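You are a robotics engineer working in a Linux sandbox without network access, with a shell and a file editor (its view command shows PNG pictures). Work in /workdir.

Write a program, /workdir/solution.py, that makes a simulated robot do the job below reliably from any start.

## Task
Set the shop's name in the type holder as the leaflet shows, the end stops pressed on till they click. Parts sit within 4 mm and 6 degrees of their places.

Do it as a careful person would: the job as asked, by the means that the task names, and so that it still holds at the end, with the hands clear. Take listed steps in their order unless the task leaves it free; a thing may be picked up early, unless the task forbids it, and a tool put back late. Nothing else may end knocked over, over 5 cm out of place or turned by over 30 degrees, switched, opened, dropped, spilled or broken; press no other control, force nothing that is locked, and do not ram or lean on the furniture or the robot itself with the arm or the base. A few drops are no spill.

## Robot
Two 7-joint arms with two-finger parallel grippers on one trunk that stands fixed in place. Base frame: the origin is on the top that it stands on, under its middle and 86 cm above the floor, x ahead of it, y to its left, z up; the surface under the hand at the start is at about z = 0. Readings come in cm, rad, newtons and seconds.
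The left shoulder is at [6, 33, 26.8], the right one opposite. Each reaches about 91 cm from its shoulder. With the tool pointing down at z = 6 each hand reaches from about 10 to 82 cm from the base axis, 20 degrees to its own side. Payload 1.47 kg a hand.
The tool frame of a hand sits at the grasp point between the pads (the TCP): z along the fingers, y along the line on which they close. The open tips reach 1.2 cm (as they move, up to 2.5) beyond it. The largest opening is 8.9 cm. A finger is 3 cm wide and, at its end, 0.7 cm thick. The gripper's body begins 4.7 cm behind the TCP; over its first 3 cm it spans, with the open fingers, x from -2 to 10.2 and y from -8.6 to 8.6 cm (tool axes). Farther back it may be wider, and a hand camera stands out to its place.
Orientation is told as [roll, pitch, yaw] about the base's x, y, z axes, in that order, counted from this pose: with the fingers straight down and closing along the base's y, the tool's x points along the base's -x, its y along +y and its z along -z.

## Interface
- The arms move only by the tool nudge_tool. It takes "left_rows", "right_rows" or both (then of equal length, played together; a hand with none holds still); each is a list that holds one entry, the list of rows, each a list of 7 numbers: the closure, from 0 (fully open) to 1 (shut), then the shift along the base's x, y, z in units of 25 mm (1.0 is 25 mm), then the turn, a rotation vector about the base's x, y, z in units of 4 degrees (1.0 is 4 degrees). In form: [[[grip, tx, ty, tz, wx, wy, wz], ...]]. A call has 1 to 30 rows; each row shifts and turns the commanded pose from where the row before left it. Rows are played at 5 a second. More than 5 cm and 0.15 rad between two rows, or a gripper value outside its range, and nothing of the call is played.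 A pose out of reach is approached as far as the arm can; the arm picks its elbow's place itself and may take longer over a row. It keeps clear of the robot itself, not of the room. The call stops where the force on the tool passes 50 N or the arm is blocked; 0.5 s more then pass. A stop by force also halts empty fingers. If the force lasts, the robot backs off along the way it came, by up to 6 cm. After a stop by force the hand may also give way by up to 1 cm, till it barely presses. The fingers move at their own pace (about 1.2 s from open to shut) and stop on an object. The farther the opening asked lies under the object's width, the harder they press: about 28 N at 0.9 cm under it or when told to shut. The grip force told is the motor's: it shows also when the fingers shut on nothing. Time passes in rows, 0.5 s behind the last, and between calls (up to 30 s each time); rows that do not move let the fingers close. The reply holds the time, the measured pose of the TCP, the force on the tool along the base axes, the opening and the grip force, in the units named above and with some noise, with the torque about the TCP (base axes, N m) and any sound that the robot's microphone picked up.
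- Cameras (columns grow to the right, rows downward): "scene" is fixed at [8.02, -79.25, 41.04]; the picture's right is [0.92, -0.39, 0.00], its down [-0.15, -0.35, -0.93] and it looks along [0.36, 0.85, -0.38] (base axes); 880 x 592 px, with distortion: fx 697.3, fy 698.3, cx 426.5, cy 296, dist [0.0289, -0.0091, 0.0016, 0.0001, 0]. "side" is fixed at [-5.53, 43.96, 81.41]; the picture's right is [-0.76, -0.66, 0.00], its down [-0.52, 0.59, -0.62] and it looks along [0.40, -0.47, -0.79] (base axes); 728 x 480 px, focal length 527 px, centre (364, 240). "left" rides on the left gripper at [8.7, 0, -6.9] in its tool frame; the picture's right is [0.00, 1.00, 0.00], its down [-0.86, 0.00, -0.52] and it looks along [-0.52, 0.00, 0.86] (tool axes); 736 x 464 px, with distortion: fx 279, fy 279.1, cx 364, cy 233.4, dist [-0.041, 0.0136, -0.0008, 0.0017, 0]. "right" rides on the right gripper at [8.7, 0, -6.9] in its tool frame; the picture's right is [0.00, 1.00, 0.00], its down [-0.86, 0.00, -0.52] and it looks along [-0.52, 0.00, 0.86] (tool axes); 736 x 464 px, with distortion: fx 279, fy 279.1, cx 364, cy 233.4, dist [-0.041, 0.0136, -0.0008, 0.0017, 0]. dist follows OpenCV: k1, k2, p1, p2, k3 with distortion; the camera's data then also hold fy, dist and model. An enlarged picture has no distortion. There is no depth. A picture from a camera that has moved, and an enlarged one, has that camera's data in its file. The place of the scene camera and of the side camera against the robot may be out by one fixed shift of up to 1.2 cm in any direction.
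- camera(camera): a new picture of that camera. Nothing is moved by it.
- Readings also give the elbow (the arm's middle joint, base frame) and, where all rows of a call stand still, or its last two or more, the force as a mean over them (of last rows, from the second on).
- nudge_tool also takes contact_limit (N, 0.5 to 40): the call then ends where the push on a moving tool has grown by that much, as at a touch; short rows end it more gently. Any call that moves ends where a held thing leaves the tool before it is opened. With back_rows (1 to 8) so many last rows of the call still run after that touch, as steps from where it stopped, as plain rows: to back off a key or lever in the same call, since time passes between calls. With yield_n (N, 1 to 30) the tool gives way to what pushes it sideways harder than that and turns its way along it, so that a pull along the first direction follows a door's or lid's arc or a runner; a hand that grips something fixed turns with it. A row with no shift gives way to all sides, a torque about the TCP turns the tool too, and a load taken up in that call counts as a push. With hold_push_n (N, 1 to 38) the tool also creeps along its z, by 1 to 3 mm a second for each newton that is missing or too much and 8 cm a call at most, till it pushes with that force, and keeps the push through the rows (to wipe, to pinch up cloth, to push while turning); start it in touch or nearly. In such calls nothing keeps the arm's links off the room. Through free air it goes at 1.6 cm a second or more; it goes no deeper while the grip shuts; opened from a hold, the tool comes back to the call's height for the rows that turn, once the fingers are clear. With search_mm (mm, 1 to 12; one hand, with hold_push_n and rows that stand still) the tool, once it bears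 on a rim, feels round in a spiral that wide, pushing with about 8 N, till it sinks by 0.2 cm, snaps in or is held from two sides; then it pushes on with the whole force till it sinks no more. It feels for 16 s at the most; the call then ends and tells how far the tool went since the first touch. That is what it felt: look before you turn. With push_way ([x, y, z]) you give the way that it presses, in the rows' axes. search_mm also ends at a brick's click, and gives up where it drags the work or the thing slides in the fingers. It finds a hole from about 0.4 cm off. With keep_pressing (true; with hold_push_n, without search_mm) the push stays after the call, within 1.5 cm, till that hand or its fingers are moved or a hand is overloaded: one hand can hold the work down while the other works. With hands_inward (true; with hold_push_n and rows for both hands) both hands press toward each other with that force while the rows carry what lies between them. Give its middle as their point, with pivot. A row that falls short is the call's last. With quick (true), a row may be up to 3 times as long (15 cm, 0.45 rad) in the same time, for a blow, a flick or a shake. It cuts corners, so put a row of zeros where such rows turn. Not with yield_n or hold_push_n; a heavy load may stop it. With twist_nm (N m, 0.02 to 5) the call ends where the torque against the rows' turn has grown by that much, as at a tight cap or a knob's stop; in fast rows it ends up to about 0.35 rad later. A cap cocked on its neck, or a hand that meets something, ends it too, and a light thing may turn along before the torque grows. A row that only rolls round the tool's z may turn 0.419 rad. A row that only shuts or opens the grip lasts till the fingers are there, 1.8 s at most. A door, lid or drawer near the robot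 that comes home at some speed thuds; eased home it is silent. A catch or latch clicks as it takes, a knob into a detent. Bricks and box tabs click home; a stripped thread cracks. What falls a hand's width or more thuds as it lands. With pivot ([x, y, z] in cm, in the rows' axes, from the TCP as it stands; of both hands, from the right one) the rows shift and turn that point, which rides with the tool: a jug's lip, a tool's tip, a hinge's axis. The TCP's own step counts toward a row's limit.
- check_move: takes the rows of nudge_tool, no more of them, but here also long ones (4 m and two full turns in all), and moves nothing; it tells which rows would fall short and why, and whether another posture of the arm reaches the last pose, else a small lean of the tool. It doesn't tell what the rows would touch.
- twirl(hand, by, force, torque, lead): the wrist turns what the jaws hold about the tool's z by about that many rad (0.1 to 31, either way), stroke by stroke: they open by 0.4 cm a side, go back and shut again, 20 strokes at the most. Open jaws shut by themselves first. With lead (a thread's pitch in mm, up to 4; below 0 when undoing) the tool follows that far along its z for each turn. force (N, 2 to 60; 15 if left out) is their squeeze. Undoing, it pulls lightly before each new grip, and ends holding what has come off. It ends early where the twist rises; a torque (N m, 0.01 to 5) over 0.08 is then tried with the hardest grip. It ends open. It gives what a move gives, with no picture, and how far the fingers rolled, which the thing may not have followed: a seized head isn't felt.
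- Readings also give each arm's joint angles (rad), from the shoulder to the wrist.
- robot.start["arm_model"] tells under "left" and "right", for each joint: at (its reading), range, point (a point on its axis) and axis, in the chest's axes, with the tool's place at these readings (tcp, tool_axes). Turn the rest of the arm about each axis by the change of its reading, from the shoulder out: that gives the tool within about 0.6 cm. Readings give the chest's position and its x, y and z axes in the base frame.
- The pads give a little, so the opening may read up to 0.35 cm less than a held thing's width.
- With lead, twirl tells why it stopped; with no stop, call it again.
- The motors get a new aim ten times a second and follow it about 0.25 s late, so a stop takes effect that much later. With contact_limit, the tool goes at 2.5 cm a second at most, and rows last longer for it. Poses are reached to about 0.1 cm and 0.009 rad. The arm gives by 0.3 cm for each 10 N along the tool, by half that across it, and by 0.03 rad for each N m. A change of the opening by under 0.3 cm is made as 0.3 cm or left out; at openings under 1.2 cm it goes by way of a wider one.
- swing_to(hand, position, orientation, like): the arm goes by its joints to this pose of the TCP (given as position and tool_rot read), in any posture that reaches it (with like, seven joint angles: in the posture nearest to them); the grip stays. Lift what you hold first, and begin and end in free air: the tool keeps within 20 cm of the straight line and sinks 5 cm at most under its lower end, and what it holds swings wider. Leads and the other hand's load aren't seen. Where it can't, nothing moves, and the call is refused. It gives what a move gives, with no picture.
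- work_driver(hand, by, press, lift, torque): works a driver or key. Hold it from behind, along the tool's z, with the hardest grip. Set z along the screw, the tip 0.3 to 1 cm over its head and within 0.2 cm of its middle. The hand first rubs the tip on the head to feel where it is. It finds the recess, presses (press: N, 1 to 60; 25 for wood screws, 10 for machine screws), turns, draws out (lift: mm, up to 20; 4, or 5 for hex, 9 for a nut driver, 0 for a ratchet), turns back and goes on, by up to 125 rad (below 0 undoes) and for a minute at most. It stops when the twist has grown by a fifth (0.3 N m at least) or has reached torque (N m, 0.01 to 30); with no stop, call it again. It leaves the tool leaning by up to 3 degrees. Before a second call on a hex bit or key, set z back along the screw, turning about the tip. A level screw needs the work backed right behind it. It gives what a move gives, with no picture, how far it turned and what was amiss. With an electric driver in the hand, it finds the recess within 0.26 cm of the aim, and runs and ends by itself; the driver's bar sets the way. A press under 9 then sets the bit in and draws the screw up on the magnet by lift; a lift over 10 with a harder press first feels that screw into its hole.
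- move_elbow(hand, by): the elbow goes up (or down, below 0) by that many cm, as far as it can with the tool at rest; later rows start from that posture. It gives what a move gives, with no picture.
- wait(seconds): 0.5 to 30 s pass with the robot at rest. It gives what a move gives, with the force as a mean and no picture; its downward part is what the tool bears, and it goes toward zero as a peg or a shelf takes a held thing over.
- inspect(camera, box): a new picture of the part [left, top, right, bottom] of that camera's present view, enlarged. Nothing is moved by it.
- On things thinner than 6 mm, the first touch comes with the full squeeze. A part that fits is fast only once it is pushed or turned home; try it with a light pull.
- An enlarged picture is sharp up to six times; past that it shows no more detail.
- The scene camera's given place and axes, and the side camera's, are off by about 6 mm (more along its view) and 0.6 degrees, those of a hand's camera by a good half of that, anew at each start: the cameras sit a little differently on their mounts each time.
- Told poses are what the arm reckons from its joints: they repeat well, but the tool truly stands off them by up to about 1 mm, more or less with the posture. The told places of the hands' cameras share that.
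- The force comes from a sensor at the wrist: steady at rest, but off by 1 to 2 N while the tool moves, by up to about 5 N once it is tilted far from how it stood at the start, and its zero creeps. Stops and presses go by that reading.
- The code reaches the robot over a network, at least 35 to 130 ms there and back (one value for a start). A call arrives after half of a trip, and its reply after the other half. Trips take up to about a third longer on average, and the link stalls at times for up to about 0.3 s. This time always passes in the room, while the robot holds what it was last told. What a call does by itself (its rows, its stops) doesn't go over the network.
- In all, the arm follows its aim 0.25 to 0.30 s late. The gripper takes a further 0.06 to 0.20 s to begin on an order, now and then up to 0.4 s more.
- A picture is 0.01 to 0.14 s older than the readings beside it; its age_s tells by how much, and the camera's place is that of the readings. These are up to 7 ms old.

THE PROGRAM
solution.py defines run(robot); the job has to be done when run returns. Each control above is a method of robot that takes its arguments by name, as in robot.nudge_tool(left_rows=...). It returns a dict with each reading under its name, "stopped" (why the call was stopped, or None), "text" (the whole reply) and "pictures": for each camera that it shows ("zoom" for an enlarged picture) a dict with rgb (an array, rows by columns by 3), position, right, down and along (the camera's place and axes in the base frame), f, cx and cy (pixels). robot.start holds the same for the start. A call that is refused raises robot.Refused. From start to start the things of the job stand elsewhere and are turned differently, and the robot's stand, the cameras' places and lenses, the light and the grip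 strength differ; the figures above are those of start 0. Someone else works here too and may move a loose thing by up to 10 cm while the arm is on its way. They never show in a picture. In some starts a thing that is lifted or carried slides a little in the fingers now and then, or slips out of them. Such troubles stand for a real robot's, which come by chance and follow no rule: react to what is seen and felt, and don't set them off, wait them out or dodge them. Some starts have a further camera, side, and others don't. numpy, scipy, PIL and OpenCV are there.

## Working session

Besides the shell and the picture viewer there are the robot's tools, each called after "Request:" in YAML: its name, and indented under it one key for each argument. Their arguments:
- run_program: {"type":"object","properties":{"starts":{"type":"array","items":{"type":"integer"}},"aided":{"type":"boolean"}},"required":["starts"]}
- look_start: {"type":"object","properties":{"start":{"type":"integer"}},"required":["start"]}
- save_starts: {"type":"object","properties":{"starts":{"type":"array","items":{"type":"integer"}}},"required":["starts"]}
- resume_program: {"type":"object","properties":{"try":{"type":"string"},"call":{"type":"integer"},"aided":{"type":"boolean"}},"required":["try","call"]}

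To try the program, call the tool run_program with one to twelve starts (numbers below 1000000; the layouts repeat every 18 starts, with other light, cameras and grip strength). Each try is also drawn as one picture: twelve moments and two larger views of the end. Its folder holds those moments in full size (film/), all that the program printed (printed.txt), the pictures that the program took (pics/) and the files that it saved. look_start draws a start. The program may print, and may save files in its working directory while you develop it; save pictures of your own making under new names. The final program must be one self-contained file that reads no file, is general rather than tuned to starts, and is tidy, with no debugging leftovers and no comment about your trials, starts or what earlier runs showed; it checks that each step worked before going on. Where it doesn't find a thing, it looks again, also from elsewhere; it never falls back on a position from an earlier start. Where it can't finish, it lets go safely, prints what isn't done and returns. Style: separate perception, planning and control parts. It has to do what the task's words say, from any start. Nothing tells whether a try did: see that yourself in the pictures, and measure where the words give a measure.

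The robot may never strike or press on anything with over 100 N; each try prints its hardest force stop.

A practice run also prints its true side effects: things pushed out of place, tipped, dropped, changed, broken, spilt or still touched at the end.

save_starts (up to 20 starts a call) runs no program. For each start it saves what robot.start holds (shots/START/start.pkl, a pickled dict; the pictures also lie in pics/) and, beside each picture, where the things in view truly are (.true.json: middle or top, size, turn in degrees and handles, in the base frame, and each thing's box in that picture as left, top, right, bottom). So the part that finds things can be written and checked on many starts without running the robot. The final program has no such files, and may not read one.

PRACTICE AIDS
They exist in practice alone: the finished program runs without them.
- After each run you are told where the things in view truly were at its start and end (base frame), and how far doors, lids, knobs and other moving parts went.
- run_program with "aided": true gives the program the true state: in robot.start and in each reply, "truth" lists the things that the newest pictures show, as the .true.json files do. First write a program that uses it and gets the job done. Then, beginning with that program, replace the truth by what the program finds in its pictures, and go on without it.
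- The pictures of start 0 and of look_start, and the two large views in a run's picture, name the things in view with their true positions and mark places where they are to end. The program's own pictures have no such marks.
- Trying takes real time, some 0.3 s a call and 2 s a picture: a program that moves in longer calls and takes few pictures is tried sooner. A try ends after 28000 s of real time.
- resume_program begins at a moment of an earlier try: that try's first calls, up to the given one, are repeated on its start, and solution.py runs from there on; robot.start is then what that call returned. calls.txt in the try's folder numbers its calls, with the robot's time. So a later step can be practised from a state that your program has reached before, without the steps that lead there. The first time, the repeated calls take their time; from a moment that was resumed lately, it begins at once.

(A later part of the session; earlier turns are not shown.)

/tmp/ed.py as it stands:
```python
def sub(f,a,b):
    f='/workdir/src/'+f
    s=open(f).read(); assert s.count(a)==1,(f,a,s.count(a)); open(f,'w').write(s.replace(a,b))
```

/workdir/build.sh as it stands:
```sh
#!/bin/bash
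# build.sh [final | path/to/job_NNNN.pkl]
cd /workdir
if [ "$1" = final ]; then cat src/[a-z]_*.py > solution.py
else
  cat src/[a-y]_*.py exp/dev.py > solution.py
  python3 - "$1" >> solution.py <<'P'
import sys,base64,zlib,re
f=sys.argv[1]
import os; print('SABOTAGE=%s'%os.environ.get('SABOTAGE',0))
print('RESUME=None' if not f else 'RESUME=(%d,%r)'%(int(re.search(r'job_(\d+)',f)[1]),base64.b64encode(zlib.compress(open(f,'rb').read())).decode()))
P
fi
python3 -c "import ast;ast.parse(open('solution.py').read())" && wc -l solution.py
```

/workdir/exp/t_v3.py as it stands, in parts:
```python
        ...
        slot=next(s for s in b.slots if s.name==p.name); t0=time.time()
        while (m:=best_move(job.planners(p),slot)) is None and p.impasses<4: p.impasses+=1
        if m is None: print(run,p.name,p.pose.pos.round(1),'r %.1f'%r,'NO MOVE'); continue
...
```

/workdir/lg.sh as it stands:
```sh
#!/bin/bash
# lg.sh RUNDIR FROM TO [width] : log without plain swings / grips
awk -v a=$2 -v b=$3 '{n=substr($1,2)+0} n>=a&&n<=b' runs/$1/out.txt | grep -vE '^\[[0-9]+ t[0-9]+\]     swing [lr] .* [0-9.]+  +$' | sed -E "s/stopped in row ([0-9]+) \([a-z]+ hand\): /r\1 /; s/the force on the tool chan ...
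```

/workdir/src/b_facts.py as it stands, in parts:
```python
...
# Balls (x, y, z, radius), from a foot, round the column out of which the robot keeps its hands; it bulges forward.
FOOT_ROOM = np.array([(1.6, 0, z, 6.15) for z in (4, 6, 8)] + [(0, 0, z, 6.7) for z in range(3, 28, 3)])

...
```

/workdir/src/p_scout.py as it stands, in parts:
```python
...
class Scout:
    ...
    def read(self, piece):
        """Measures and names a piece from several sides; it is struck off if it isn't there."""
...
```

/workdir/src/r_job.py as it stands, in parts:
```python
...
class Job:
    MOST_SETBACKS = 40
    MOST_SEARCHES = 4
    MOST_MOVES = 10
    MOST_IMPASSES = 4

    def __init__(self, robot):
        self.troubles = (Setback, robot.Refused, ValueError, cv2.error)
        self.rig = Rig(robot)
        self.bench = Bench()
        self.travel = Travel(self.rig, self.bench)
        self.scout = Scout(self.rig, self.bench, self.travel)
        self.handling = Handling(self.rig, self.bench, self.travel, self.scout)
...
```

```bash
cd /workdir && python3 - <<'P'
exec(open('/tmp/ed.py').read())
sub('b_facts.py','(1.6, 0, z, 6.15)','(1.6, 0, z, 6.1)')
sub('r_job.py','MOST_IMPASSES = 4','MOST_IMPASSES = 6')
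P
sed -i 's/p.impasses<4/p.impasses<6/; s/r>12.5/r>10.2/' exp/t_v3.py; OMP_NUM_THREADS=1 python3 exp/t_v3.py 0 > /tmp/a.txt & OMP_NUM_THREADS=1 python3 exp/t_v3.py 1 > /tmp/b.txt; wait; sort /tmp/a.txt /tmp/b.txt; ./build.sh
```

```text
018_start2 R [ 14.55 -37.36   2.27] r 9.6 imp 0 right slot op 3.3 cost 1.9 tilt 21 [ 15.67 -37.87   4.71] true gap 0.36 2s
018_start4 end stop [ 12.37 -26.1    1.58] r 9.4 imp 0 right stage op 3.2 cost 3.5 tilt 36 [ 11.67 -24.35   3.92] true gap 0.84 5s
018_start6 V [16.07 33.46  0.92] r 10.1 imp 2 left stage op 3.3 cost 6.8 tilt 53 [17.79 32.87  3.82] true gap 0.11 21s
026_start114 V [16.15 33.47  0.92] r 10.2 imp 1 left stage op 3.3 cost 8.2 tilt 53 [17.84 32.88  3.8 ] true gap 0.15 11s
029_start146 R [ 14.61 -37.42   2.28] r 9.7 imp 0 right slot op 3.3 cost 1.8 tilt 21 [ 15.68 -37.87   4.75] true gap 0.37 2s
029_start148 end stop [ 12.38 -26.08   1.49] r 9.4 imp 0 right stage op 2.6 cost 4.0 tilt 35 [ 11.73 -24.36   3.79] true gap 0.85 5s
029_start150 V [15.94 33.51  0.92] r 9.9 imp 2 left stage op 2.8 cost 8.4 tilt 52 [17.74 32.89  3.73] true gap 0.07 20s
029_start168 V [16.04 33.37  0.92] r 10.0 imp 2 left stage op 2.8 cost 6.9 tilt 52 [17.82 32.75  3.79] true gap 0.17 20s
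2594 solution.py
```

Request:
run_program:
  starts: [150,168,186,204,146,148]

```text
start 150: the program ran to its end; ended at 1200 s after 637 calls; force stops 0; side effects: none; picture: runs/031_start150/film.png
truly, at the start (base frame, cm): type holder middle [28.7, -5.6, 1.7], turned 21.0 degrees; diamond type middle [32.5, 29.8, 1.2], turned -2.0 degrees; letter l type middle [33.4, -27.8, 1.1], turned 61.0 degrees; letter e type middle [23.5, 18.4, 2.2], turned 16.0 degrees; letter v type middle [15.9, 33.5, 0.9], turned 2.0 degrees; letter a type middle [27.1, -21.3, 2.3], turned -63.0 degrees; letter r type middle [20.2, 14.0, 1.2], turned -90.0 degrees; letter r type middle [34.0, -21.6, 0.9], turned 45.0 degrees; letter o type middle [27.0, 22.6, 2.2], turned 7.0 degrees; diamond type middle [15.3, -37.3, 0.6], turned 95.0 degrees; end stop middle [20.5, 22.9, 2.0], turned 172.0 degrees; end stop middle [17.7, -19.4, 1.0], turned 50.0 degrees; letter n type middle [27.1, -33.2, 2.2], turned -97.0 degrees; leaflet middle [56.5, -7.7, 13.3], turned -91.0 degrees; type board middle [24.7, -30.2, 0.7], turned -97.0 degrees; letter t type middle [27.2, 29.3, 2.2], turned -88.0 degrees
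truly, at the end (base frame, cm): type holder middle [28.7, -5.5, 1.7], turned 21.0 degrees; diamond type middle [35.1, -3.1, 3.4], turned 21.0 degrees; letter l type middle [23.8, -7.5, 3.4], turned 21.0 degrees; letter e type middle [25.1, -6.9, 3.4], turned 21.0 degrees; letter v type middle [26.7, -6.3, 3.4], turned 21.0 degrees; letter a type middle [28.5, -5.6, 3.4], turned 21.0 degrees; letter r type middle [31.9, -4.3, 3.4], turned 21.0 degrees; letter r type middle [30.3, -5.0, 3.4], turned 21.0 degrees; letter o type middle [33.6, -3.6, 3.4], turned -159.0 degrees; diamond type middle [22.4, -8.0, 3.4], turned -156.0 degrees; end stop middle [36.6, -2.5, 3.2], turned -159.0 degrees; end stop middle [20.8, -8.6, 3.2], turned 21.0 degrees; letter n type middle [27.1, -33.2, 2.2], turned -97.0 degrees; letter t type middle [27.2, 29.3, 2.2], turned -88.0 degrees; type board middle [24.7, -30.2, 0.7], turned -97.0 degrees; type tray middle [24.5, 26.5, 0.7], turned -88.0 degrees
Setback: the end stop stands a quarter turn from how it looked.
Setback: the end stop stands a quarter turn from how it looked.
Setback: the diamond isn't where it was seen.
Setback: no way was found to take the V.
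Setback: no way was found to take the V.
The name is set and both end stops have clicked.

start 168: the program ran to its end; ended at 1183 s after 622 calls; force stops 0; side effects: none; picture: runs/031_start168/film.png
truly, at the start (base frame, cm): type holder middle [28.7, -5.6, 1.7], turned 21.0 degrees; diamond type middle [32.5, 29.8, 1.2], turned -2.0 degrees; letter l type middle [33.4, -27.9, 1.1], turned 61.0 degrees; letter e type middle [23.5, 18.4, 2.2], turned 16.0 degrees; letter v type middle [16.0, 33.5, 0.9], turned 2.0 degrees; letter a type middle [27.1, -21.3, 2.3], turned -63.0 degrees; letter r type middle [20.2, 14.0, 1.2], turned -90.0 degrees; letter r type middle [34.0, -21.6, 0.9], turned 45.0 degrees; letter o type middle [27.0, 22.6, 2.2], turned 7.0 degrees; diamond type middle [15.3, -37.4, 0.6], turned 95.0 degrees; end stop middle [20.5, 22.8, 2.0], turned 172.0 degrees; end stop middle [17.7, -19.4, 1.0], turned 50.0 degrees; leaflet middle [56.5, -7.8, 13.3], turned -91.0 degrees; letter n type middle [27.1, -33.2, 2.2], turned -97.0 degrees; type board middle [24.7, -30.2, 0.7], turned -97.0 degrees; letter t type middle [27.2, 29.3, 2.2], turned -88.0 degrees
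truly, at the end (base frame, cm): type holder middle [28.7, -5.6, 1.7], turned 21.0 degrees; diamond type middle [35.1, -3.1, 3.4], turned -159.0 degrees; letter l type middle [23.8, -7.6, 3.4], turned 22.0 degrees; letter e type middle [25.2, -7.0, 3.4], turned 22.0 degrees; letter v type middle [26.8, -6.4, 3.4], turned 21.0 degrees; letter a type middle [28.6, -5.6, 3.4], turned 21.0 degrees; letter r type middle [31.9, -4.4, 3.4], turned 21.0 degrees; letter r type middle [30.3, -5.0, 3.4], turned 21.0 degrees; letter o type middle [33.6, -3.7, 3.4], turned -159.0 degrees; diamond type middle [22.5, -8.0, 3.4], turned 21.0 degrees; end stop middle [36.6, -2.5, 3.2], turned -159.0 degrees; end stop middle [20.8, -8.7, 3.2], turned 21.0 degrees; letter n type middle [27.1, -33.2, 2.2], turned -97.0 degrees; letter t type middle [27.2, 29.3, 2.2], turned -88.0 degrees; type board middle [24.7, -30.2, 0.7], turned -97.0 degrees; type tray middle [24.5, 26.5, 0.7], turned -88.0 degrees
Setback: the fingers didn't get round the end stop.
Setback: no way was found to take the V.
Setback: no way was found to take the V.
The name is set and both end stops have clicked.

start 186: the program ran to its end; ended at 1303 s after 682 calls; force stops 0; side effects: none; picture: runs/031_start186/film.png
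truly, at the start (base frame, cm): type holder middle [28.7, -5.6, 1.7], turned 21.0 degrees; diamond type middle [32.5, 29.8, 1.2], turned -2.0 degrees; letter l type middle [33.4, -27.8, 1.1], turned 61.0 degrees; letter e type middle [23.5, 18.4, 2.2], turned 16.0 degrees; letter v type middle [15.9, 33.5, 0.9], turned 2.0 degrees; letter a type middle [27.1, -21.3, 2.3], turned -63.0 degrees; letter r type middle [20.2, 14.0, 1.2], turned -90.0 degrees; letter r type middle [34.0, -21.6, 0.9], turned 45.0 degrees; letter o type middle [27.0, 22.6, 2.2], turned 7.0 degrees; diamond type middle [15.3, -37.3, 0.6], turned 95.0 degrees; end stop middle [20.5, 22.9, 2.0], turned 172.0 degrees; end stop middle [17.7, -19.4, 1.0], turned 50.0 degrees; leaflet middle [56.5, -7.7, 13.3], turned -91.0 degrees; letter n type middle [27.1, -33.2, 2.2], turned -97.0 degrees; type board middle [24.7, -30.2, 0.7], turned -97.0 degrees; letter t type middle [27.2, 29.3, 2.2], turned -88.0 degrees
truly, at the end (base frame, cm): type holder middle [28.7, -5.5, 1.7], turned 21.0 degrees; diamond type middle [35.0, -3.0, 3.4], turned -159.0 degrees; letter l type middle [23.8, -7.5, 3.4], turned 21.0 degrees; letter e type middle [25.1, -6.9, 3.4], turned 21.0 degrees; letter v type middle [26.7, -6.3, 3.4], turned 21.0 degrees; letter a type middle [28.5, -5.6, 3.4], turned 21.0 degrees; letter r type middle [31.9, -4.3, 3.4], turned 21.0 degrees; letter r type middle [30.3, -4.9, 3.4], turned 21.0 degrees; letter o type middle [33.6, -3.6, 3.4], turned -159.0 degrees; diamond type middle [22.3, -8.0, 3.4], turned 21.0 degrees; end stop middle [36.6, -2.5, 3.2], turned 21.0 degrees; end stop middle [20.8, -8.6, 3.2], turned 21.0 degrees; letter n type middle [27.1, -33.2, 2.2],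 turned -97.0 degrees; letter t type middle [27.2, 29.3, 2.2], turned -88.0 degrees; type board middle [24.7, -30.2, 0.7], turned -97.0 degrees; type tray middle [24.5, 26.5, 0.7], turned -88.0 degrees
Setback: the diamond slipped out on the way.
Setback: no way was found to take the V.
Setback: no way was found to take the V.
Setback: the fingers didn't get round the V.
Setback: the V slipped out.
Setback: no way was found to take the V.
Setback: the diamond slipped out.
The name is set and both end stops have clicked.

start 204: the program ran to its end; ended at 1084 s after 547 calls; force stops 0; side effects: none; picture: runs/031_start204/film.png
truly, at the start (base frame, cm): type holder middle [28.7, -5.6, 1.7], turned 21.0 degrees; diamond type middle [32.5, 29.8, 1.2], turned -2.0 degrees; letter l type middle [33.4, -27.8, 1.1], turned 61.0 degrees; letter e type middle [23.5, 18.4, 2.2], turned 16.0 degrees; letter v type middle [15.9, 33.5, 0.9], turned 2.0 degrees; letter a type middle [27.1, -21.3, 2.3], turned -63.0 degrees; letter r type middle [20.2, 14.0, 1.2], turned -90.0 degrees; letter r type middle [34.0, -21.6, 0.9], turned 45.0 degrees; letter o type middle [27.0, 22.6, 2.2], turned 7.0 degrees; diamond type middle [15.3, -37.3, 0.6], turned 95.0 degrees; end stop middle [20.5, 22.9, 2.0], turned 172.0 degrees; end stop middle [17.7, -19.4, 1.0], turned 50.0 degrees; letter n type middle [27.1, -33.2, 2.2], turned -97.0 degrees; leaflet middle [56.5, -7.7, 13.3], turned -91.0 degrees; type board middle [24.7, -30.2, 0.7], turned -97.0 degrees; letter t type middle [27.2, 29.3, 2.2], turned -88.0 degrees
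truly, at the end (base frame, cm): type holder middle [28.6, -5.5, 1.7], turned 21.0 degrees; diamond type middle [35.0, -3.1, 3.4], turned -158.0 degrees; letter l type middle [23.7, -7.4, 3.4], turned 22.0 degrees; letter e type middle [25.1, -6.9, 3.4], turned 22.0 degrees; letter v type middle [26.7, -6.3, 3.4], turned 22.0 degrees; letter a type middle [28.5, -5.6, 3.4], turned 22.0 degrees; letter r type middle [31.8, -4.3, 3.4], turned 22.0 degrees; letter r type middle [30.3, -4.9, 3.4], turned 22.0 degrees; letter o type middle [33.5, -3.6, 3.4], turned -158.0 degrees; diamond type middle [22.5, -7.9, 3.4], turned 21.0 degrees; end stop middle [36.6, -2.5, 3.2], turned 22.0 degrees; end stop middle [20.7, -8.6, 3.2], turned 22.0 degrees; letter n type middle [27.1, -33.2, 2.2], turned -97.0 degrees; letter t type middle [27.2, 29.3, 2.2], turned -88.0 degrees; type board middle [24.7, -30.2, 0.7], turned -97.0 degrees; type tray middle [24.5, 26.5, 0.7], turned -88.0 degrees
Setback: no way was found to take the V.
Setback: no way was found to take the V.
The name is set and both end stops have clicked.

start 146: the program ran to its end; ended at 1422 s after 731 calls; force stops 1, the hardest at 50 N; side effects: none; picture: runs/031_start146/film.png
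truly, at the start (base frame, cm): type holder middle [18.8, -5.1, 1.7], turned 46.0 degrees; diamond type middle [12.7, 23.5, 1.2], turned -180.0 degrees; letter l type middle [11.1, -41.7, 0.7], turned 10.0 degrees; letter e type middle [17.7, 13.3, 2.2], turned 1.0 degrees; letter v type middle [21.9, 13.9, 2.2], turned 38.0 degrees; letter a type middle [28.7, -29.2, 1.1], turned 82.0 degrees; letter r type middle [21.4, 30.1, 2.2], turned -165.0 degrees; letter r type middle [14.5, -37.3, 2.4], turned 139.0 degrees; letter o type middle [14.7, 7.2, 1.1], turned -2.0 degrees; diamond type middle [26.8, -37.9, 1.2], turned 13.0 degrees; end stop middle [28.2, 18.7, 1.0], turned -100.0 degrees; end stop middle [12.8, -22.8, 1.0], turned 173.0 degrees; leaflet middle [53.2, 7.6, 13.3], turned -89.0 degrees; letter t type middle [22.8, 23.9, 2.2], turned -90.0 degrees; letter n type middle [22.7, -32.9, 2.2], turned -95.0 degrees; type tray middle [20.0, 21.2, 0.7], turned -90.0 degrees
truly, at the end (base frame, cm): type holder middle [18.8, -5.0, 1.7], turned 46.0 degrees; diamond type middle [23.6, -0.1, 3.4], turned 46.0 degrees; letter l type middle [15.1, -8.8, 3.4], turned 45.0 degrees; letter e type middle [16.1, -7.8, 3.4], turned 46.0 degrees; letter v type middle [17.3, -6.5, 3.4], turned 46.0 degrees; letter a type middle [18.7, -5.1, 3.4], turned 46.0 degrees; letter r type middle [21.2, -2.6, 3.4], turned 46.0 degrees; letter r type middle [20.0, -3.8, 3.4], turned 46.0 degrees; letter o type middle [22.4, -1.2, 3.4], turned -134.0 degrees; diamond type middle [14.0, -9.9, 3.4], turned 46.0 degrees; end stop middle [12.9, -11.1, 3.2], turned -134.0 degrees; end stop middle [24.7, 1.1, 3.2], turned -134.0 degrees; letter n type middle [22.7, -32.9, 2.2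], turned -95.0 degrees; type board middle [20.2, -30.0, 0.7], turned -95.0 degrees; letter t type middle [22.8, 23.9, 2.2], turned -90.0 degrees; type tray middle [20.0, 21.2, 0.7], turned -90.0 degrees
Setback: the end stop slipped out.
Setback: an end stop has come off.
Setback: the end stop slipped out.
The name is set and both end stops have clicked.

start 148: the program ran to its end; ended at 1118 s after 586 calls; force stops 0; side effects: none; picture: runs/031_start148/film.png
truly, at the start (base frame, cm): type holder middle [24.8, 4.1, 1.7], turned 9.0 degrees; diamond type middle [11.2, 18.5, 1.1], turned 107.0 degrees; letter l type middle [28.5, -27.2, 0.7], turned -173.0 degrees; letter e type middle [12.9, 22.7, 1.2], turned -161.0 degrees; letter v type middle [22.1, 33.6, 2.2], turned -82.0 degrees; letter a type middle [28.6, -13.6, 1.0], turned 45.0 degrees; letter r type middle [28.7, 16.3, 1.1], turned 97.0 degrees; letter r type middle [13.4, -12.0, 1.1], turned 14.0 degrees; letter o type middle [29.3, 28.8, 1.0], turned 22.0 degrees; diamond type middle [22.0, -39.6, 0.6], turned 132.0 degrees; end stop middle [21.2, 16.7, 2.2], turned -112.0 degrees; end stop middle [12.4, -26.1, 1.4], turned 150.0 degrees; letter t type middle [23.1, 27.2, 2.2], turned -89.0 degrees; leaflet middle [56.8, -2.8, 13.3], turned -93.0 degrees; type tray middle [20.3, 24.5, 0.7], turned -89.0 degrees; letter n type middle [22.8, -28.9, 2.2], turned -90.0 degrees
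truly, at the end (base frame, cm): type holder middle [24.8, 4.1, 1.7], turned 9.0 degrees; diamond type middle [31.6, 5.1, 3.4], turned 8.0 degrees; letter l type middle [19.6, 3.3, 3.4], turned 9.0 degrees; letter e type middle [21.0, 3.6, 3.4], turned 9.0 degrees; letter v type middle [22.7, 3.7, 3.4], turned 9.0 degrees; letter a type middle [24.7, 4.0, 3.4], turned 9.0 degrees; letter r type middle [26.5, 4.4, 3.4], turned 9.0 degrees; letter r type middle [28.2, 4.6, 3.4], turned 8.0 degrees; letter o type middle [30.0, 4.9, 3.4], turned -172.0 degrees; diamond type middle [18.1, 3.0, 3.4], turned 9.0 degrees; end stop middle [33.2, 5.4, 3.2], turned -172.0 degrees; end stop middle [16.4, 2.8, 3.2], turned -171.0 degrees; letter n type middle [22.8, -28.9, 2.2], turned -90.0 degrees; letter t type middle [23.1, 27.2, 2.2], turned -89.0 degrees; type board middle [20.0, -26.2, 0.7], turned -90.0 degrees; type tray middle [20.3, 24.5, 0.7], turned -89.0 degrees
The name is set and both end stops have clicked.
```

```bash
cd /workdir; cp v/solution_024.py solution.py; grep -n "Setback\|force" runs/031_start146/out.txt | grep -v "force on the tool changed" | cut -c1-220; n=$(grep -m1 "Setback" runs/031_start146/out.txt | sed -E 's/^\[([0-9]+) .*/\1/'); ./lg.sh 031_start146 $((n-40)) $((n+3)) 200 | grep -v reading | tail -42
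```

```text
142:[163 t312] Setback: the end stop slipped out.
226:[253 t483]     nudge r {'hold_push_n': 24} [24.85  1.21  6.72] F [ 0.2 -0.3  0.2] op 0.0 22.5 stopped in row 3 (right hand): the force on the tool passed its limit at 50 N (the readings are from after the stop); the 
351:[364 t695] Setback: an end stop has come off.
360:[371 t712] Setback: the end stop slipped out.
[127] READ True T True [22.83 23.89 2.05] yaw -89.8 tilt 0.0 
[133] READ True R True [21.43 30.08 2.05] yaw -164.5 tilt 0.0 
[133] SURVEYED ['A', 'O', 'L', 'N', 'R', 'R', 'T', 'V', 'E', 'end stop', 'end stop', 'diamond', 'diamond'] 2 595 top [28.0, 3.5, 10.0, 3.0, 4.0]
[133] MOVE end stop right [ 12.84 -22.67 1. ] up [ 0. -0. 1.] -> stage [ 30. -10. 1.] ax1 op3.3 cost 1.5 tilt 38/38 cpu 19
[134] nudge r [ 33.02 -52.01 23.99] F [ 0.2 -0.7 0.6] op 3.28 0.0 
[137] refit end stop True share [1.] moved [ 0.09 -0.03 0.01] [-0.02 -0.12 -0.43] [ 12.93 -22.69 1.01] yaw 172.9 tilt 0.1 
[138] nudge r {cl: 6} [ 14.25 -22.89 6.33] F [0.7 0.2 0.4] op 3.28 0.1 
[139] nudge r {cl: 4} [ 13.75 -22.87 3.42] F [ 1. -0.1 0.5] op 3.28 0.1 
[140] nudge r [ 13.76 -22.87 3.43] F [ 1. -0.4 1. ] op 2.08 28.0 
[141] nudge r [ 14.72 -22.98 8.94] F [ 0.5 0.1 -0.5] op 2.08 28.0 
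[143] refit held end stop True share [1. 1.] moved [-0. -0.01 -0.05] [-0.01 0. 0.02] [ 29.95 -10.01 6.42] yaw 150.2 tilt 0.0 
[144] nudge r {cl: 6} [ 30.63 -10.47 4.98] F [0.6 0.1 0.1] op 2.08 28.1 
[145] nudge r {cl: 3} [ 30.68 -10.47 3.46] F [ 0.7 -0.7 1. ] op 2.08 27.8 r15 TOUCH
[146] nudge r [ 30.69 -10.47 3.45] F [ 1.1 -0.3 0.2] op 3.64 0.1 
[147] nudge r [ 30.68 -10.43 8.95] F [ 0.8 -0.4 0.2] op 3.64 0.1 
[148] nudge r [ 30.68 -10.41 8.93] F [ 0.8 -0.4 0.1] op 8.88 0.1 
[156] READ True end stop True [29.88 -9.95 1. ] yaw 150.1 tilt 0.0 
[156] MOVE end stop right [29.88 -9.95 1. ] up [ 0. -0. 1.] -> slot [24.79 1.11 3.2 ] ax1 op3.3 cost 0.4 tilt 0/0 cpu 21
[157] nudge r [25.96 -5.13 11.54] F [ 0.2 -0.4 0.4] op 3.28 0.1 
[159] refit end stop True share [0.95] moved [0. 0.02 0.04] [-0.71 -0.64 0.42] [29.89 -9.93 1.04] yaw 150.5 tilt 1.0 
[160] nudge r {cl: 6} [29.83 -9.91 6.59] F [ 0.4 -0.2 0.6] op 3.28 0.1 
[161] nudge r {cl: 4} [29.9 -9.9 3.51] F [ 0.5 -0.3 0.4] op 3.28 0.0 
[162] nudge r [29.89 -9.9 3.51] F [ 0.5 -0.3 0.6] op 2.08 27.3 
[163] nudge r [29.87 -9.87 9.08] F [ 0.2 -0.4 0.3] op 0.0 14.0 r7 the held thing left the tool
[163] Setback: the end stop slipped out.
[164] nudge r [29.89 -9.9 10.46] F [-0.2 -0.6 0.1] op 0.0 22.7 
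[165] nudge r [29.88 -9.89 10.45] F [-0.4 -0.6 0.2] op 3.0 0.1 
[165] SURVEY {}
```

```bash
cd /workdir && ls src v && wc -l src/*
```

```text
src:
a_geometry.py
b_facts.py
c_view.py
d_colour.py
e_holder.py
f_pieces.py
g_bench.py
h_arm.py
i_space.py
j_views.py
k_moves.py
m_rig.py
n_travel.py
p_scout.py
q_handling.py
r_job.py
z_run.py

v:
a.png
arm.png
b.png
bench0.pkl
bench1.pkl
bench10.pkl
bench11.pkl
bench2.pkl
bench3.pkl
bench4.pkl
bench5.pkl
bench6.pkl
bench7.pkl
bench8.pkl
bench9.pkl
dev_026.py
fits.pkl
glyphs.pkl
p0.txt
p1.txt
p2.txt
solution_024.py
sw.png
   172 src/a_geometry.py
   103 src/b_facts.py
   192 src/c_view.py
    36 src/d_colour.py
   157 src/e_holder.py
   282 src/f_pieces.py
   187 src/g_bench.py
   118 src/h_arm.py
   130 src/i_space.py
    37 src/j_views.py
   264 src/k_moves.py
   124 src/m_rig.py
    77 src/n_travel.py
   225 src/p_scout.py
   246 src/q_handling.py
   105 src/r_job.py
     4 src/z_run.py
  2459 total
```

```bash
cd /workdir && ./lg.sh 031_start146 235 375 220 | head -200
```

```text
[235] refit end stop True share [0.96] moved [ 0.01 -0.02 0.02] [ 0.5 -0.8 0.43] [34.23 -6.22 1.02] yaw -149.8 tilt 0.9 
[236] nudge r {cl: 6} [34.15 -6.23 6.5 ] F [-0.4 0. -0.4] op 3.35 0.0 
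[237] nudge r {cl: 4} [34.21 -6.24 3.5 ] F [0.1 0.3 0.5] op 3.35 0.1 
[238] nudge r [34.21 -6.25 3.5 ] F [-0.1 0.1 0.4] op 2.08 28.1 
[239] nudge r [34.13 -6.27 8.97] F [ 0.2 0.1 -0.6] op 2.08 27.8 
[241] refit held end stop True share [1. 1.] moved [-0. -0. -0.02] [-0.01 -0.03 0.01] [24.89 1.06 8.71] yaw -134.3 tilt 0.1 
[242] holder share 0.99
[242] holder here True [-0. 0.04 0. ] -0.12
[242] drop 0.0
[243] nudge r {cl: 6} [24.92 1.07 8.5 ] F [-0.1 -0.2 -0.6] op 2.08 28.2 
[244] nudge r {cl: 3} [24.9 1.1 7.25] F [ 0.6 0.3 -0.1] op 2.08 27.9 
[244] piece in holder [ 8.5 -0.08 1.55]
[245] nudge r {cl: 3} [24.87 1.11 6.66] F [-0.4 -0.8 -0.7] op 2.08 27.6 r14 TOUCH
[245] piece in holder [ 8.48 -0.05 0.96]
[246] nudge r {push: 9, s: 3} [24.67 1.01 5.82] F [ 0.4 -1. 3.5] op 2.08 28.2 r6 it sank and bears again, or is held from two sides
[246] piece in holder [ 8.33 -0.01 0.12]
[247] nudge r {push: 16} [24.73 1.13 5.82] F [-1.1 -5.5 14.6] op 2.08 28.3 
[248] nudge r [24.71 1.1 5.84] F [ 0.5 -0.2 0. ] op 2.68 0.1 
[249] nudge r [24.54 1.04 10.92] F [ 0.7 -0.4 0.2] op 2.68 0.1 
[250] nudge r [24.57 1.04 10.94] F [ 0.1 -0.4 0.1] op 0.0 23.0 
[251] nudge r {cl: 6} [24.8 1.19 8.23] F [ 0.2 -0.4 0.2] op 0.0 22.9 
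[252] nudge r {cl: 3} [24.8 1.13 6.82] F [-0.1 -0.4 0.7] op 0.0 21.9 r15 TOUCH
[253] nudge r {push: 24} [24.85 1.21 6.72] F [ 0.2 -0.3 0.2] op 0.0 22.5 r3 the force on the tool passed its limit at 50 N (the readings are from after the stop)
[254] nudge r [24.83 1.15 10.75] F [-0.3 -0.3 0.2] op 0.0 22.2 
[255] nudge r [24.75 1.22 10.72] F [ 0.2 0. -0.1] op 3.0 0.0 
[256] shows end stop True 0.00 
[256] MOVE end stop left [28.25 18.65 1. ] up [-1. -0. -0.] -> stage [34. 18. 1.25] ax1 op3.3 cost 2.0 tilt 52/20 cpu 28
[257] nudge l [33.03 52. 23.99] F [ 0.1 0.1 -0.2] op 3.28 0.0 
[261] refit end stop True share [1.] moved [-0.03 0.04 0.03] [ 0.84 1.93 -0.11] [28.23 18.69 1.03] yaw 156.3 tilt 92.1 
[262] nudge l {cl: 6} [29.74 18.14 6.21] F [ 0.1 0.7 -0.5] op 3.28 0.0 
[263] nudge l {cl: 4} [29.72 18.1 3.18] F [ 0. 0.6 -0.5] op 3.28 0.1 
[264] nudge l [29.71 18.1 3.17] F [-0.1 0.7 -0.6] op 2.12 28.0 
[265] nudge l [29.71 18.03 8.74] F [ 0.2 0.5 -1.2] op 2.12 28.0 
[265] swing refused [-1.53 0.55 2.19 2.82 -1.11 0.9 -1.08] [-1.6 -0.91 1.95 2.03 0.56 1.84 2.64]
[265] swing refused [-1.57 -0.18 2.07 2.42 -0.27 1.37 0.78] [-1.6 -0.91 1.95 2.03 0.56 1.84 2.64]
[269] refit held end stop True share [0.67 1. ] moved [-0.04 0. 0.02] [ 0.01 -3.92 -0.01] [33.95 17.89 6.82] yaw 29.9 tilt 13.4 
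[270] nudge l {cl: 6} [32.78 17.25 4.95] F [ 0.1 0.2 -0.8] op 2.12 27.9 
[271] nudge l {cl: 3} [32.72 17.22 3.48] F [-0.1 0.2 0. ] op 2.12 28.1 r14 TOUCH
[272] nudge l [32.72 17.22 3.48] F [0.1 0.3 0. ] op 3.76 0.1 
[273] nudge l [32.67 17.25 9.01] F [-0.2 0.5 0. ] op 3.76 0.0 
[274] nudge l [32.7 17.27 9.06] F [ 0.4 0.2 -0.2] op 8.88 0.0 
[282] reading 4 end stop share 0.96 margin 16.5 True [33.64 17.79 1.16] yaw -150.2 tilt 0.6 
[282] READ True end stop True [33.64 17.79 1. ] yaw -150.2 tilt 0.0 
[282] MOVE end stop left [33.64 17.79 1. ] up [-0. -0. 1.] -> slot [ 13. -11. 3.2] ax1 op3.3 cost 0.4 tilt 0/0 cpu 31
[283] nudge l [31.05 20.75 12.46] F [ 0. 0.1 -0.4] op 3.32 0.1 
[285] refit end stop True share [1.] moved [0.04 0.04 0.01] [ 0.44 -0.86 0.15] [33.68 17.83 1.01] yaw -150.1 tilt 1.0 
[286] nudge l {cl: 6} [33.65 17.71 6.52] F [ 0. 0. -0.6] op 3.32 0.1 
[287] nudge l {cl: 4} [33.66 17.78 3.51] F [-0.2 0. 0. ] op 3.32 0.1 
[288] nudge l [33.66 17.78 3.51] F [ 0.2 0. -0.1] op 2.08 27.7 
[289] nudge l [33.62 17.77 9.08] F [ 0. 0.1 -1.2] op 2.08 28.0 
[291] refit held end stop True share [0.89 0.97] moved [-0. 0. -0.14] [ 0.01 0.01 -0.01] [ 12.99 -11.02 8.63] yaw 45.6 tilt 0.1 
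[292] holder share 0.67
[292] holder here True [-0. 0.02 0. ] -0.01
[292] drop 0.0
[293] nudge l {cl: 6} [ 12.94 -11.01 8.59] F [-0.1 0.1 -0.8] op 2.08 28.3 
[293] piece in holder [-8.5 0.05 2.75]
[294] nudge l {cl: 3} [ 12.96 -10.99 7.32] F [ 0. 0.1 -0.9] op 2.08 27.8 
[294] piece in holder [-8.47 0.05 1.48]
[295] nudge l {cl: 3} [ 13.01 -10.99 6.83] F [ 0. 0.2 -0.3] op 2.08 27.9 r14 TOUCH
[295] piece in holder [-8.44 0.01 0.99]
[296] nudge l {push: 9, s: 3} [ 12.86 -11.18 5.85] F [0.1 0.6 0.7] op 2.08 27.7 r6 it sank and bears again, or is held from two sides
[296] piece in holder [-8.7 -0.04 0.01]
[297] nudge l {push: 16} [ 12.84 -11.17 5.72] F [-0.7 7.9 16.2] op 2.08 28.1 snap 
[298] nudge l [ 12.84 -11.17 5.71] F [ 0. 0.2 -0.1] op 2.68 0.1 
[299] nudge l [ 12.81 -11.21 10.65] F [ 0. -0.1 -0.4] op 2.68 0.1 
[300] shows end stop True 0.00 
[300] MOVE diamond left [12.7 23.46 1.05] up [ 0. -0. 1.] -> stage [32. 40. 1.05] ax1 op3.3 cost 2.8 tilt 45/45 cpu 39
[301] nudge l [ 12.8 -11.22 10.66] F [-0.1 0. -0.5] op 3.28 0.1 
[304] refit diamond True share [0.98] moved [ 0. 0.02 -0.01] [0.03 0.04 0.56] [12.7 23.48 1.04] yaw -178.8 tilt 0.0 
[305] nudge l {cl: 6} [13.76 23.5 6.31] F [ 0.1 0.5 -0.6] op 3.28 0.0 
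[306] nudge l {cl: 4} [13.21 23.48 3.32] F [ 0. 0.3 -0.5] op 3.28 0.1 
[307] nudge l [13.2 23.48 3.31] F [-0.1 0.3 -0.5] op 2.08 27.8 
[308] nudge l [14.36 23.49 8.8 ] F [-0.1 0.5 -1.1] op 2.08 28.1 
[310] refit held diamond True share [0.85 0.6 ] moved [ 0. 0.01 -0.04] [-0. 0.01 -0.03] [31.97 40.11 6.61] yaw -150.1 tilt 0.1 
[311] nudge l {cl: 6} [32.42 40.25 4.85] F [-0.1 0.3 -0.7] op 2.08 28.3 
[312] nudge l {cl: 3} [32.47 40.19 3.33] F [-0.1 0.2 -0.3] op 2.08 27.9 r15 TOUCH
[313] nudge l [32.46 40.19 3.33] F [-0.3 0.2 -0.5] op 3.69 0.0 
[314] nudge l [32.44 40.3 8.92] F [-0.4 0.2 -0.5] op 3.69 0.1 
[315] nudge l [32.44 40.29 8.9 ] F [-0.1 0.3 -0.4] op 8.88 0.1 
[321] reading 3 diamond share 0.96 margin 8.7 True [32.08 39.98 1.11] yaw 30.0 tilt 1.1 
[321] READ True diamond True [32.08 39.98 1.05] yaw 30.0 tilt 0.0 
[321] MOVE diamond left [32.08 39.98 1.05] up [-0. 0. 1.] -> slot [23.65 -0.05 3.25] ax1 op3.3 cost 1.9 tilt 0/0 cpu 41
[322] nudge l [31.3 44.64 12.11] F [ 0.1 -0.1 -0.1] op 3.28 0.2 
[324] refit diamond True share [1.] moved [-0.05 -0.03 0.01] [ 0.1 -0.69 -1.02] [32.03 39.95 1.06] yaw 29.0 tilt 0.7 
[325] nudge l {cl: 6} [32.94 40.47 6.43] F [0.1 0.2 0. ] op 3.28 0.1 
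[326] nudge l {cl: 4} [32.97 40.47 3.41] F [-0.1 0.1 -0.1] op 3.28 0.1 
[327] nudge l [32.97 40.47 3.4 ] F [-0.2 0. -0.2] op 2.08 28.1 
[328] nudge l [32.97 40.49 8.96] F [ 0.1 0.2 -0.9] op 2.08 27.9 
[330] refit held diamond True share [0.79 0.83] moved [-0. 0.04 0.01] [-0.03 -0. 0.02] [23.61 -0.08 8.75] yaw -134.4 tilt 0.2 
[331] holder share 1.00
[331] holder here True [-0. 0.1 0. ] -0.06
[331] drop 0.0
[332] nudge l {cl: 6} [22.79 -1.09 8.38] F [ 0.2 0.2 -0.6] op 2.08 27.6 
[333] nudge l {cl: 3} [22.82 -1.11 5.59] F [-0.1 0.2 0.3] op 2.08 28.2 r24 TOUCH
[333] piece in holder [ 6.57 -0.1 0.01]
[334] nudge l [22.82 -1.13 5.64] F [ 0.2 0.4 -0.8] op 2.08 28.2 
[335] nudge l {cl: 3} [22.92 -1.06 5.65] F [-0.6 -0.3 -0.2] op 2.08 27.5 r6 TOUCH
[335] piece in holder [ 6.67 -0.13 0.07]
[336] nudge l {cl: 6} [22.92 -1.05 5.64] F [-0.6 -0.6 -0.6] op 2.08 27.5 r6 TOUCH
[336] piece in holder [ 6.68 -0.13 0.06]
[337] nudge l {cl: 6} [22.93 -1.01 5.62] F [ 0.1 0.1 -0.6] op 2.08 27.2 r7 TOUCH
[337] piece in holder [ 6.72 -0.11 0.04]
[338] nudge l [22.92 -1.03 5.63] F [ 0.1 0.2 -0.3] op 2.68 0.1 snap 
[339] nudge l [22.87 -0.95 11.22] F [ 0.1 0.2 -0.4] op 2.68 0.0 
[340] shows diamond True 0.88 
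[342] nudge l [25.5 1.8 12.19] F [ 0.1 0. -0.2] op 0.0 22.4 
[343] nudge l {cl: 6} [25.49 1.86 8.15] F [ 0. 0. -0.2] op 0.0 22.3 
[344] nudge l {cl: 3} [25.48 1.82 6.65] F [0.1 0.2 0.2] op 0.0 22.4 r16 TOUCH
[345] nudge l {push: 16} [25.49 1.82 6.64] F [-3.8 6.7 15.6] op 0.0 21.8 
[346] nudge l {push: 24} [25.5 1.81 6.63] F [-5.4 9.8 23.2] op 0.0 22.5 
[347] nudge l {push: 31} [25.51 1.81 6.63] F [-7.3 13.1 31. ] op 0.0 21.6 
[348] nudge l {push: 38} [25.52 1.81 6.62] F [-8.8 16.4 38.4] op 0.0 22.8 
[349] nudge l {push: 38} [25.52 1.8 6.63] F [-8.7 16. 38.1] op 0.0 22.0 
[350] nudge l [25.43 1.89 9.23] F [ 0.2 0.2 -0.4] op 0.0 22.1 
[351] nudge l [25.43 1.89 9.21] F [ 0.1 0.3 -0.2] op 3.0 0.0 
[352] nudge l [25.43 1.89 9.2 ] F [ 0. 0.3 -0.3] op 8.84 0.1 
[358] reading 3 end stop share 0.39 margin 4.1 True [25.57 0.93 2.7 ] yaw 163.0 tilt 129.5 
[360] reading 4 end stop share 0.56 margin 1.5 False [25.01 0.86 2.97] yaw -128.9 tilt 12.4 
[364] reading 5 end stop share 0.98 margin 10.5 True [24.84 0.91 3.22] yaw -133.9 tilt 0.8 
[364] READ True end stop True [24.84 0.91 3.2 ] yaw -133.9 tilt 0.0 
[364] Setback: an end stop has come off.
[364] MOVE end stop left [24.84 0.91 3.2 ] up [-0. -0. 1.] -> slot [24.79 1.11 3.2 ] ax1 op3.3 cost 3.6 tilt 0/0 cpu 46
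[365] nudge l [21.98 6.29 13.68] F [-0.2 0. 0. ] op 3.28 0.0 
[367] refit end stop True share [0.93] moved [-0.06 0.03 0.01] [ 0.38 -0.36 -0.3 ] [24.78 0.94 3.21] yaw -134.2 tilt 0.5 
[368] nudge l {cl: 6} [25.42 1.56 8.77] F [ 0.3 0.2 -0.2] op 3.28 0.1 
[369] nudge l {cl: 4} [25.42 1.52 5.72] F [ 0.1 0.2 -0.1] op 3.28 0.1 
[370] nudge l [25.41 1.53 5.72] F [0.1 0.5 0.2] op 2.08 28.6 
[371] nudge l [25.36 1.52 9.73] F [ 0.1 0.6 -0.4] op 0.0 16.5 r6 the held thing left the tool
[371] Setback: the end stop slipped out.
[372] nudge l [25.38 1.54 9.72] F [ 0.2 0.4 -0.5] op 3.0 0.0 
[372] SURVEY {}
[373] nudge l [25.38 1.54 9.71] F [ 0.1 0.3 -0.4] op 8.88 0.0 
```

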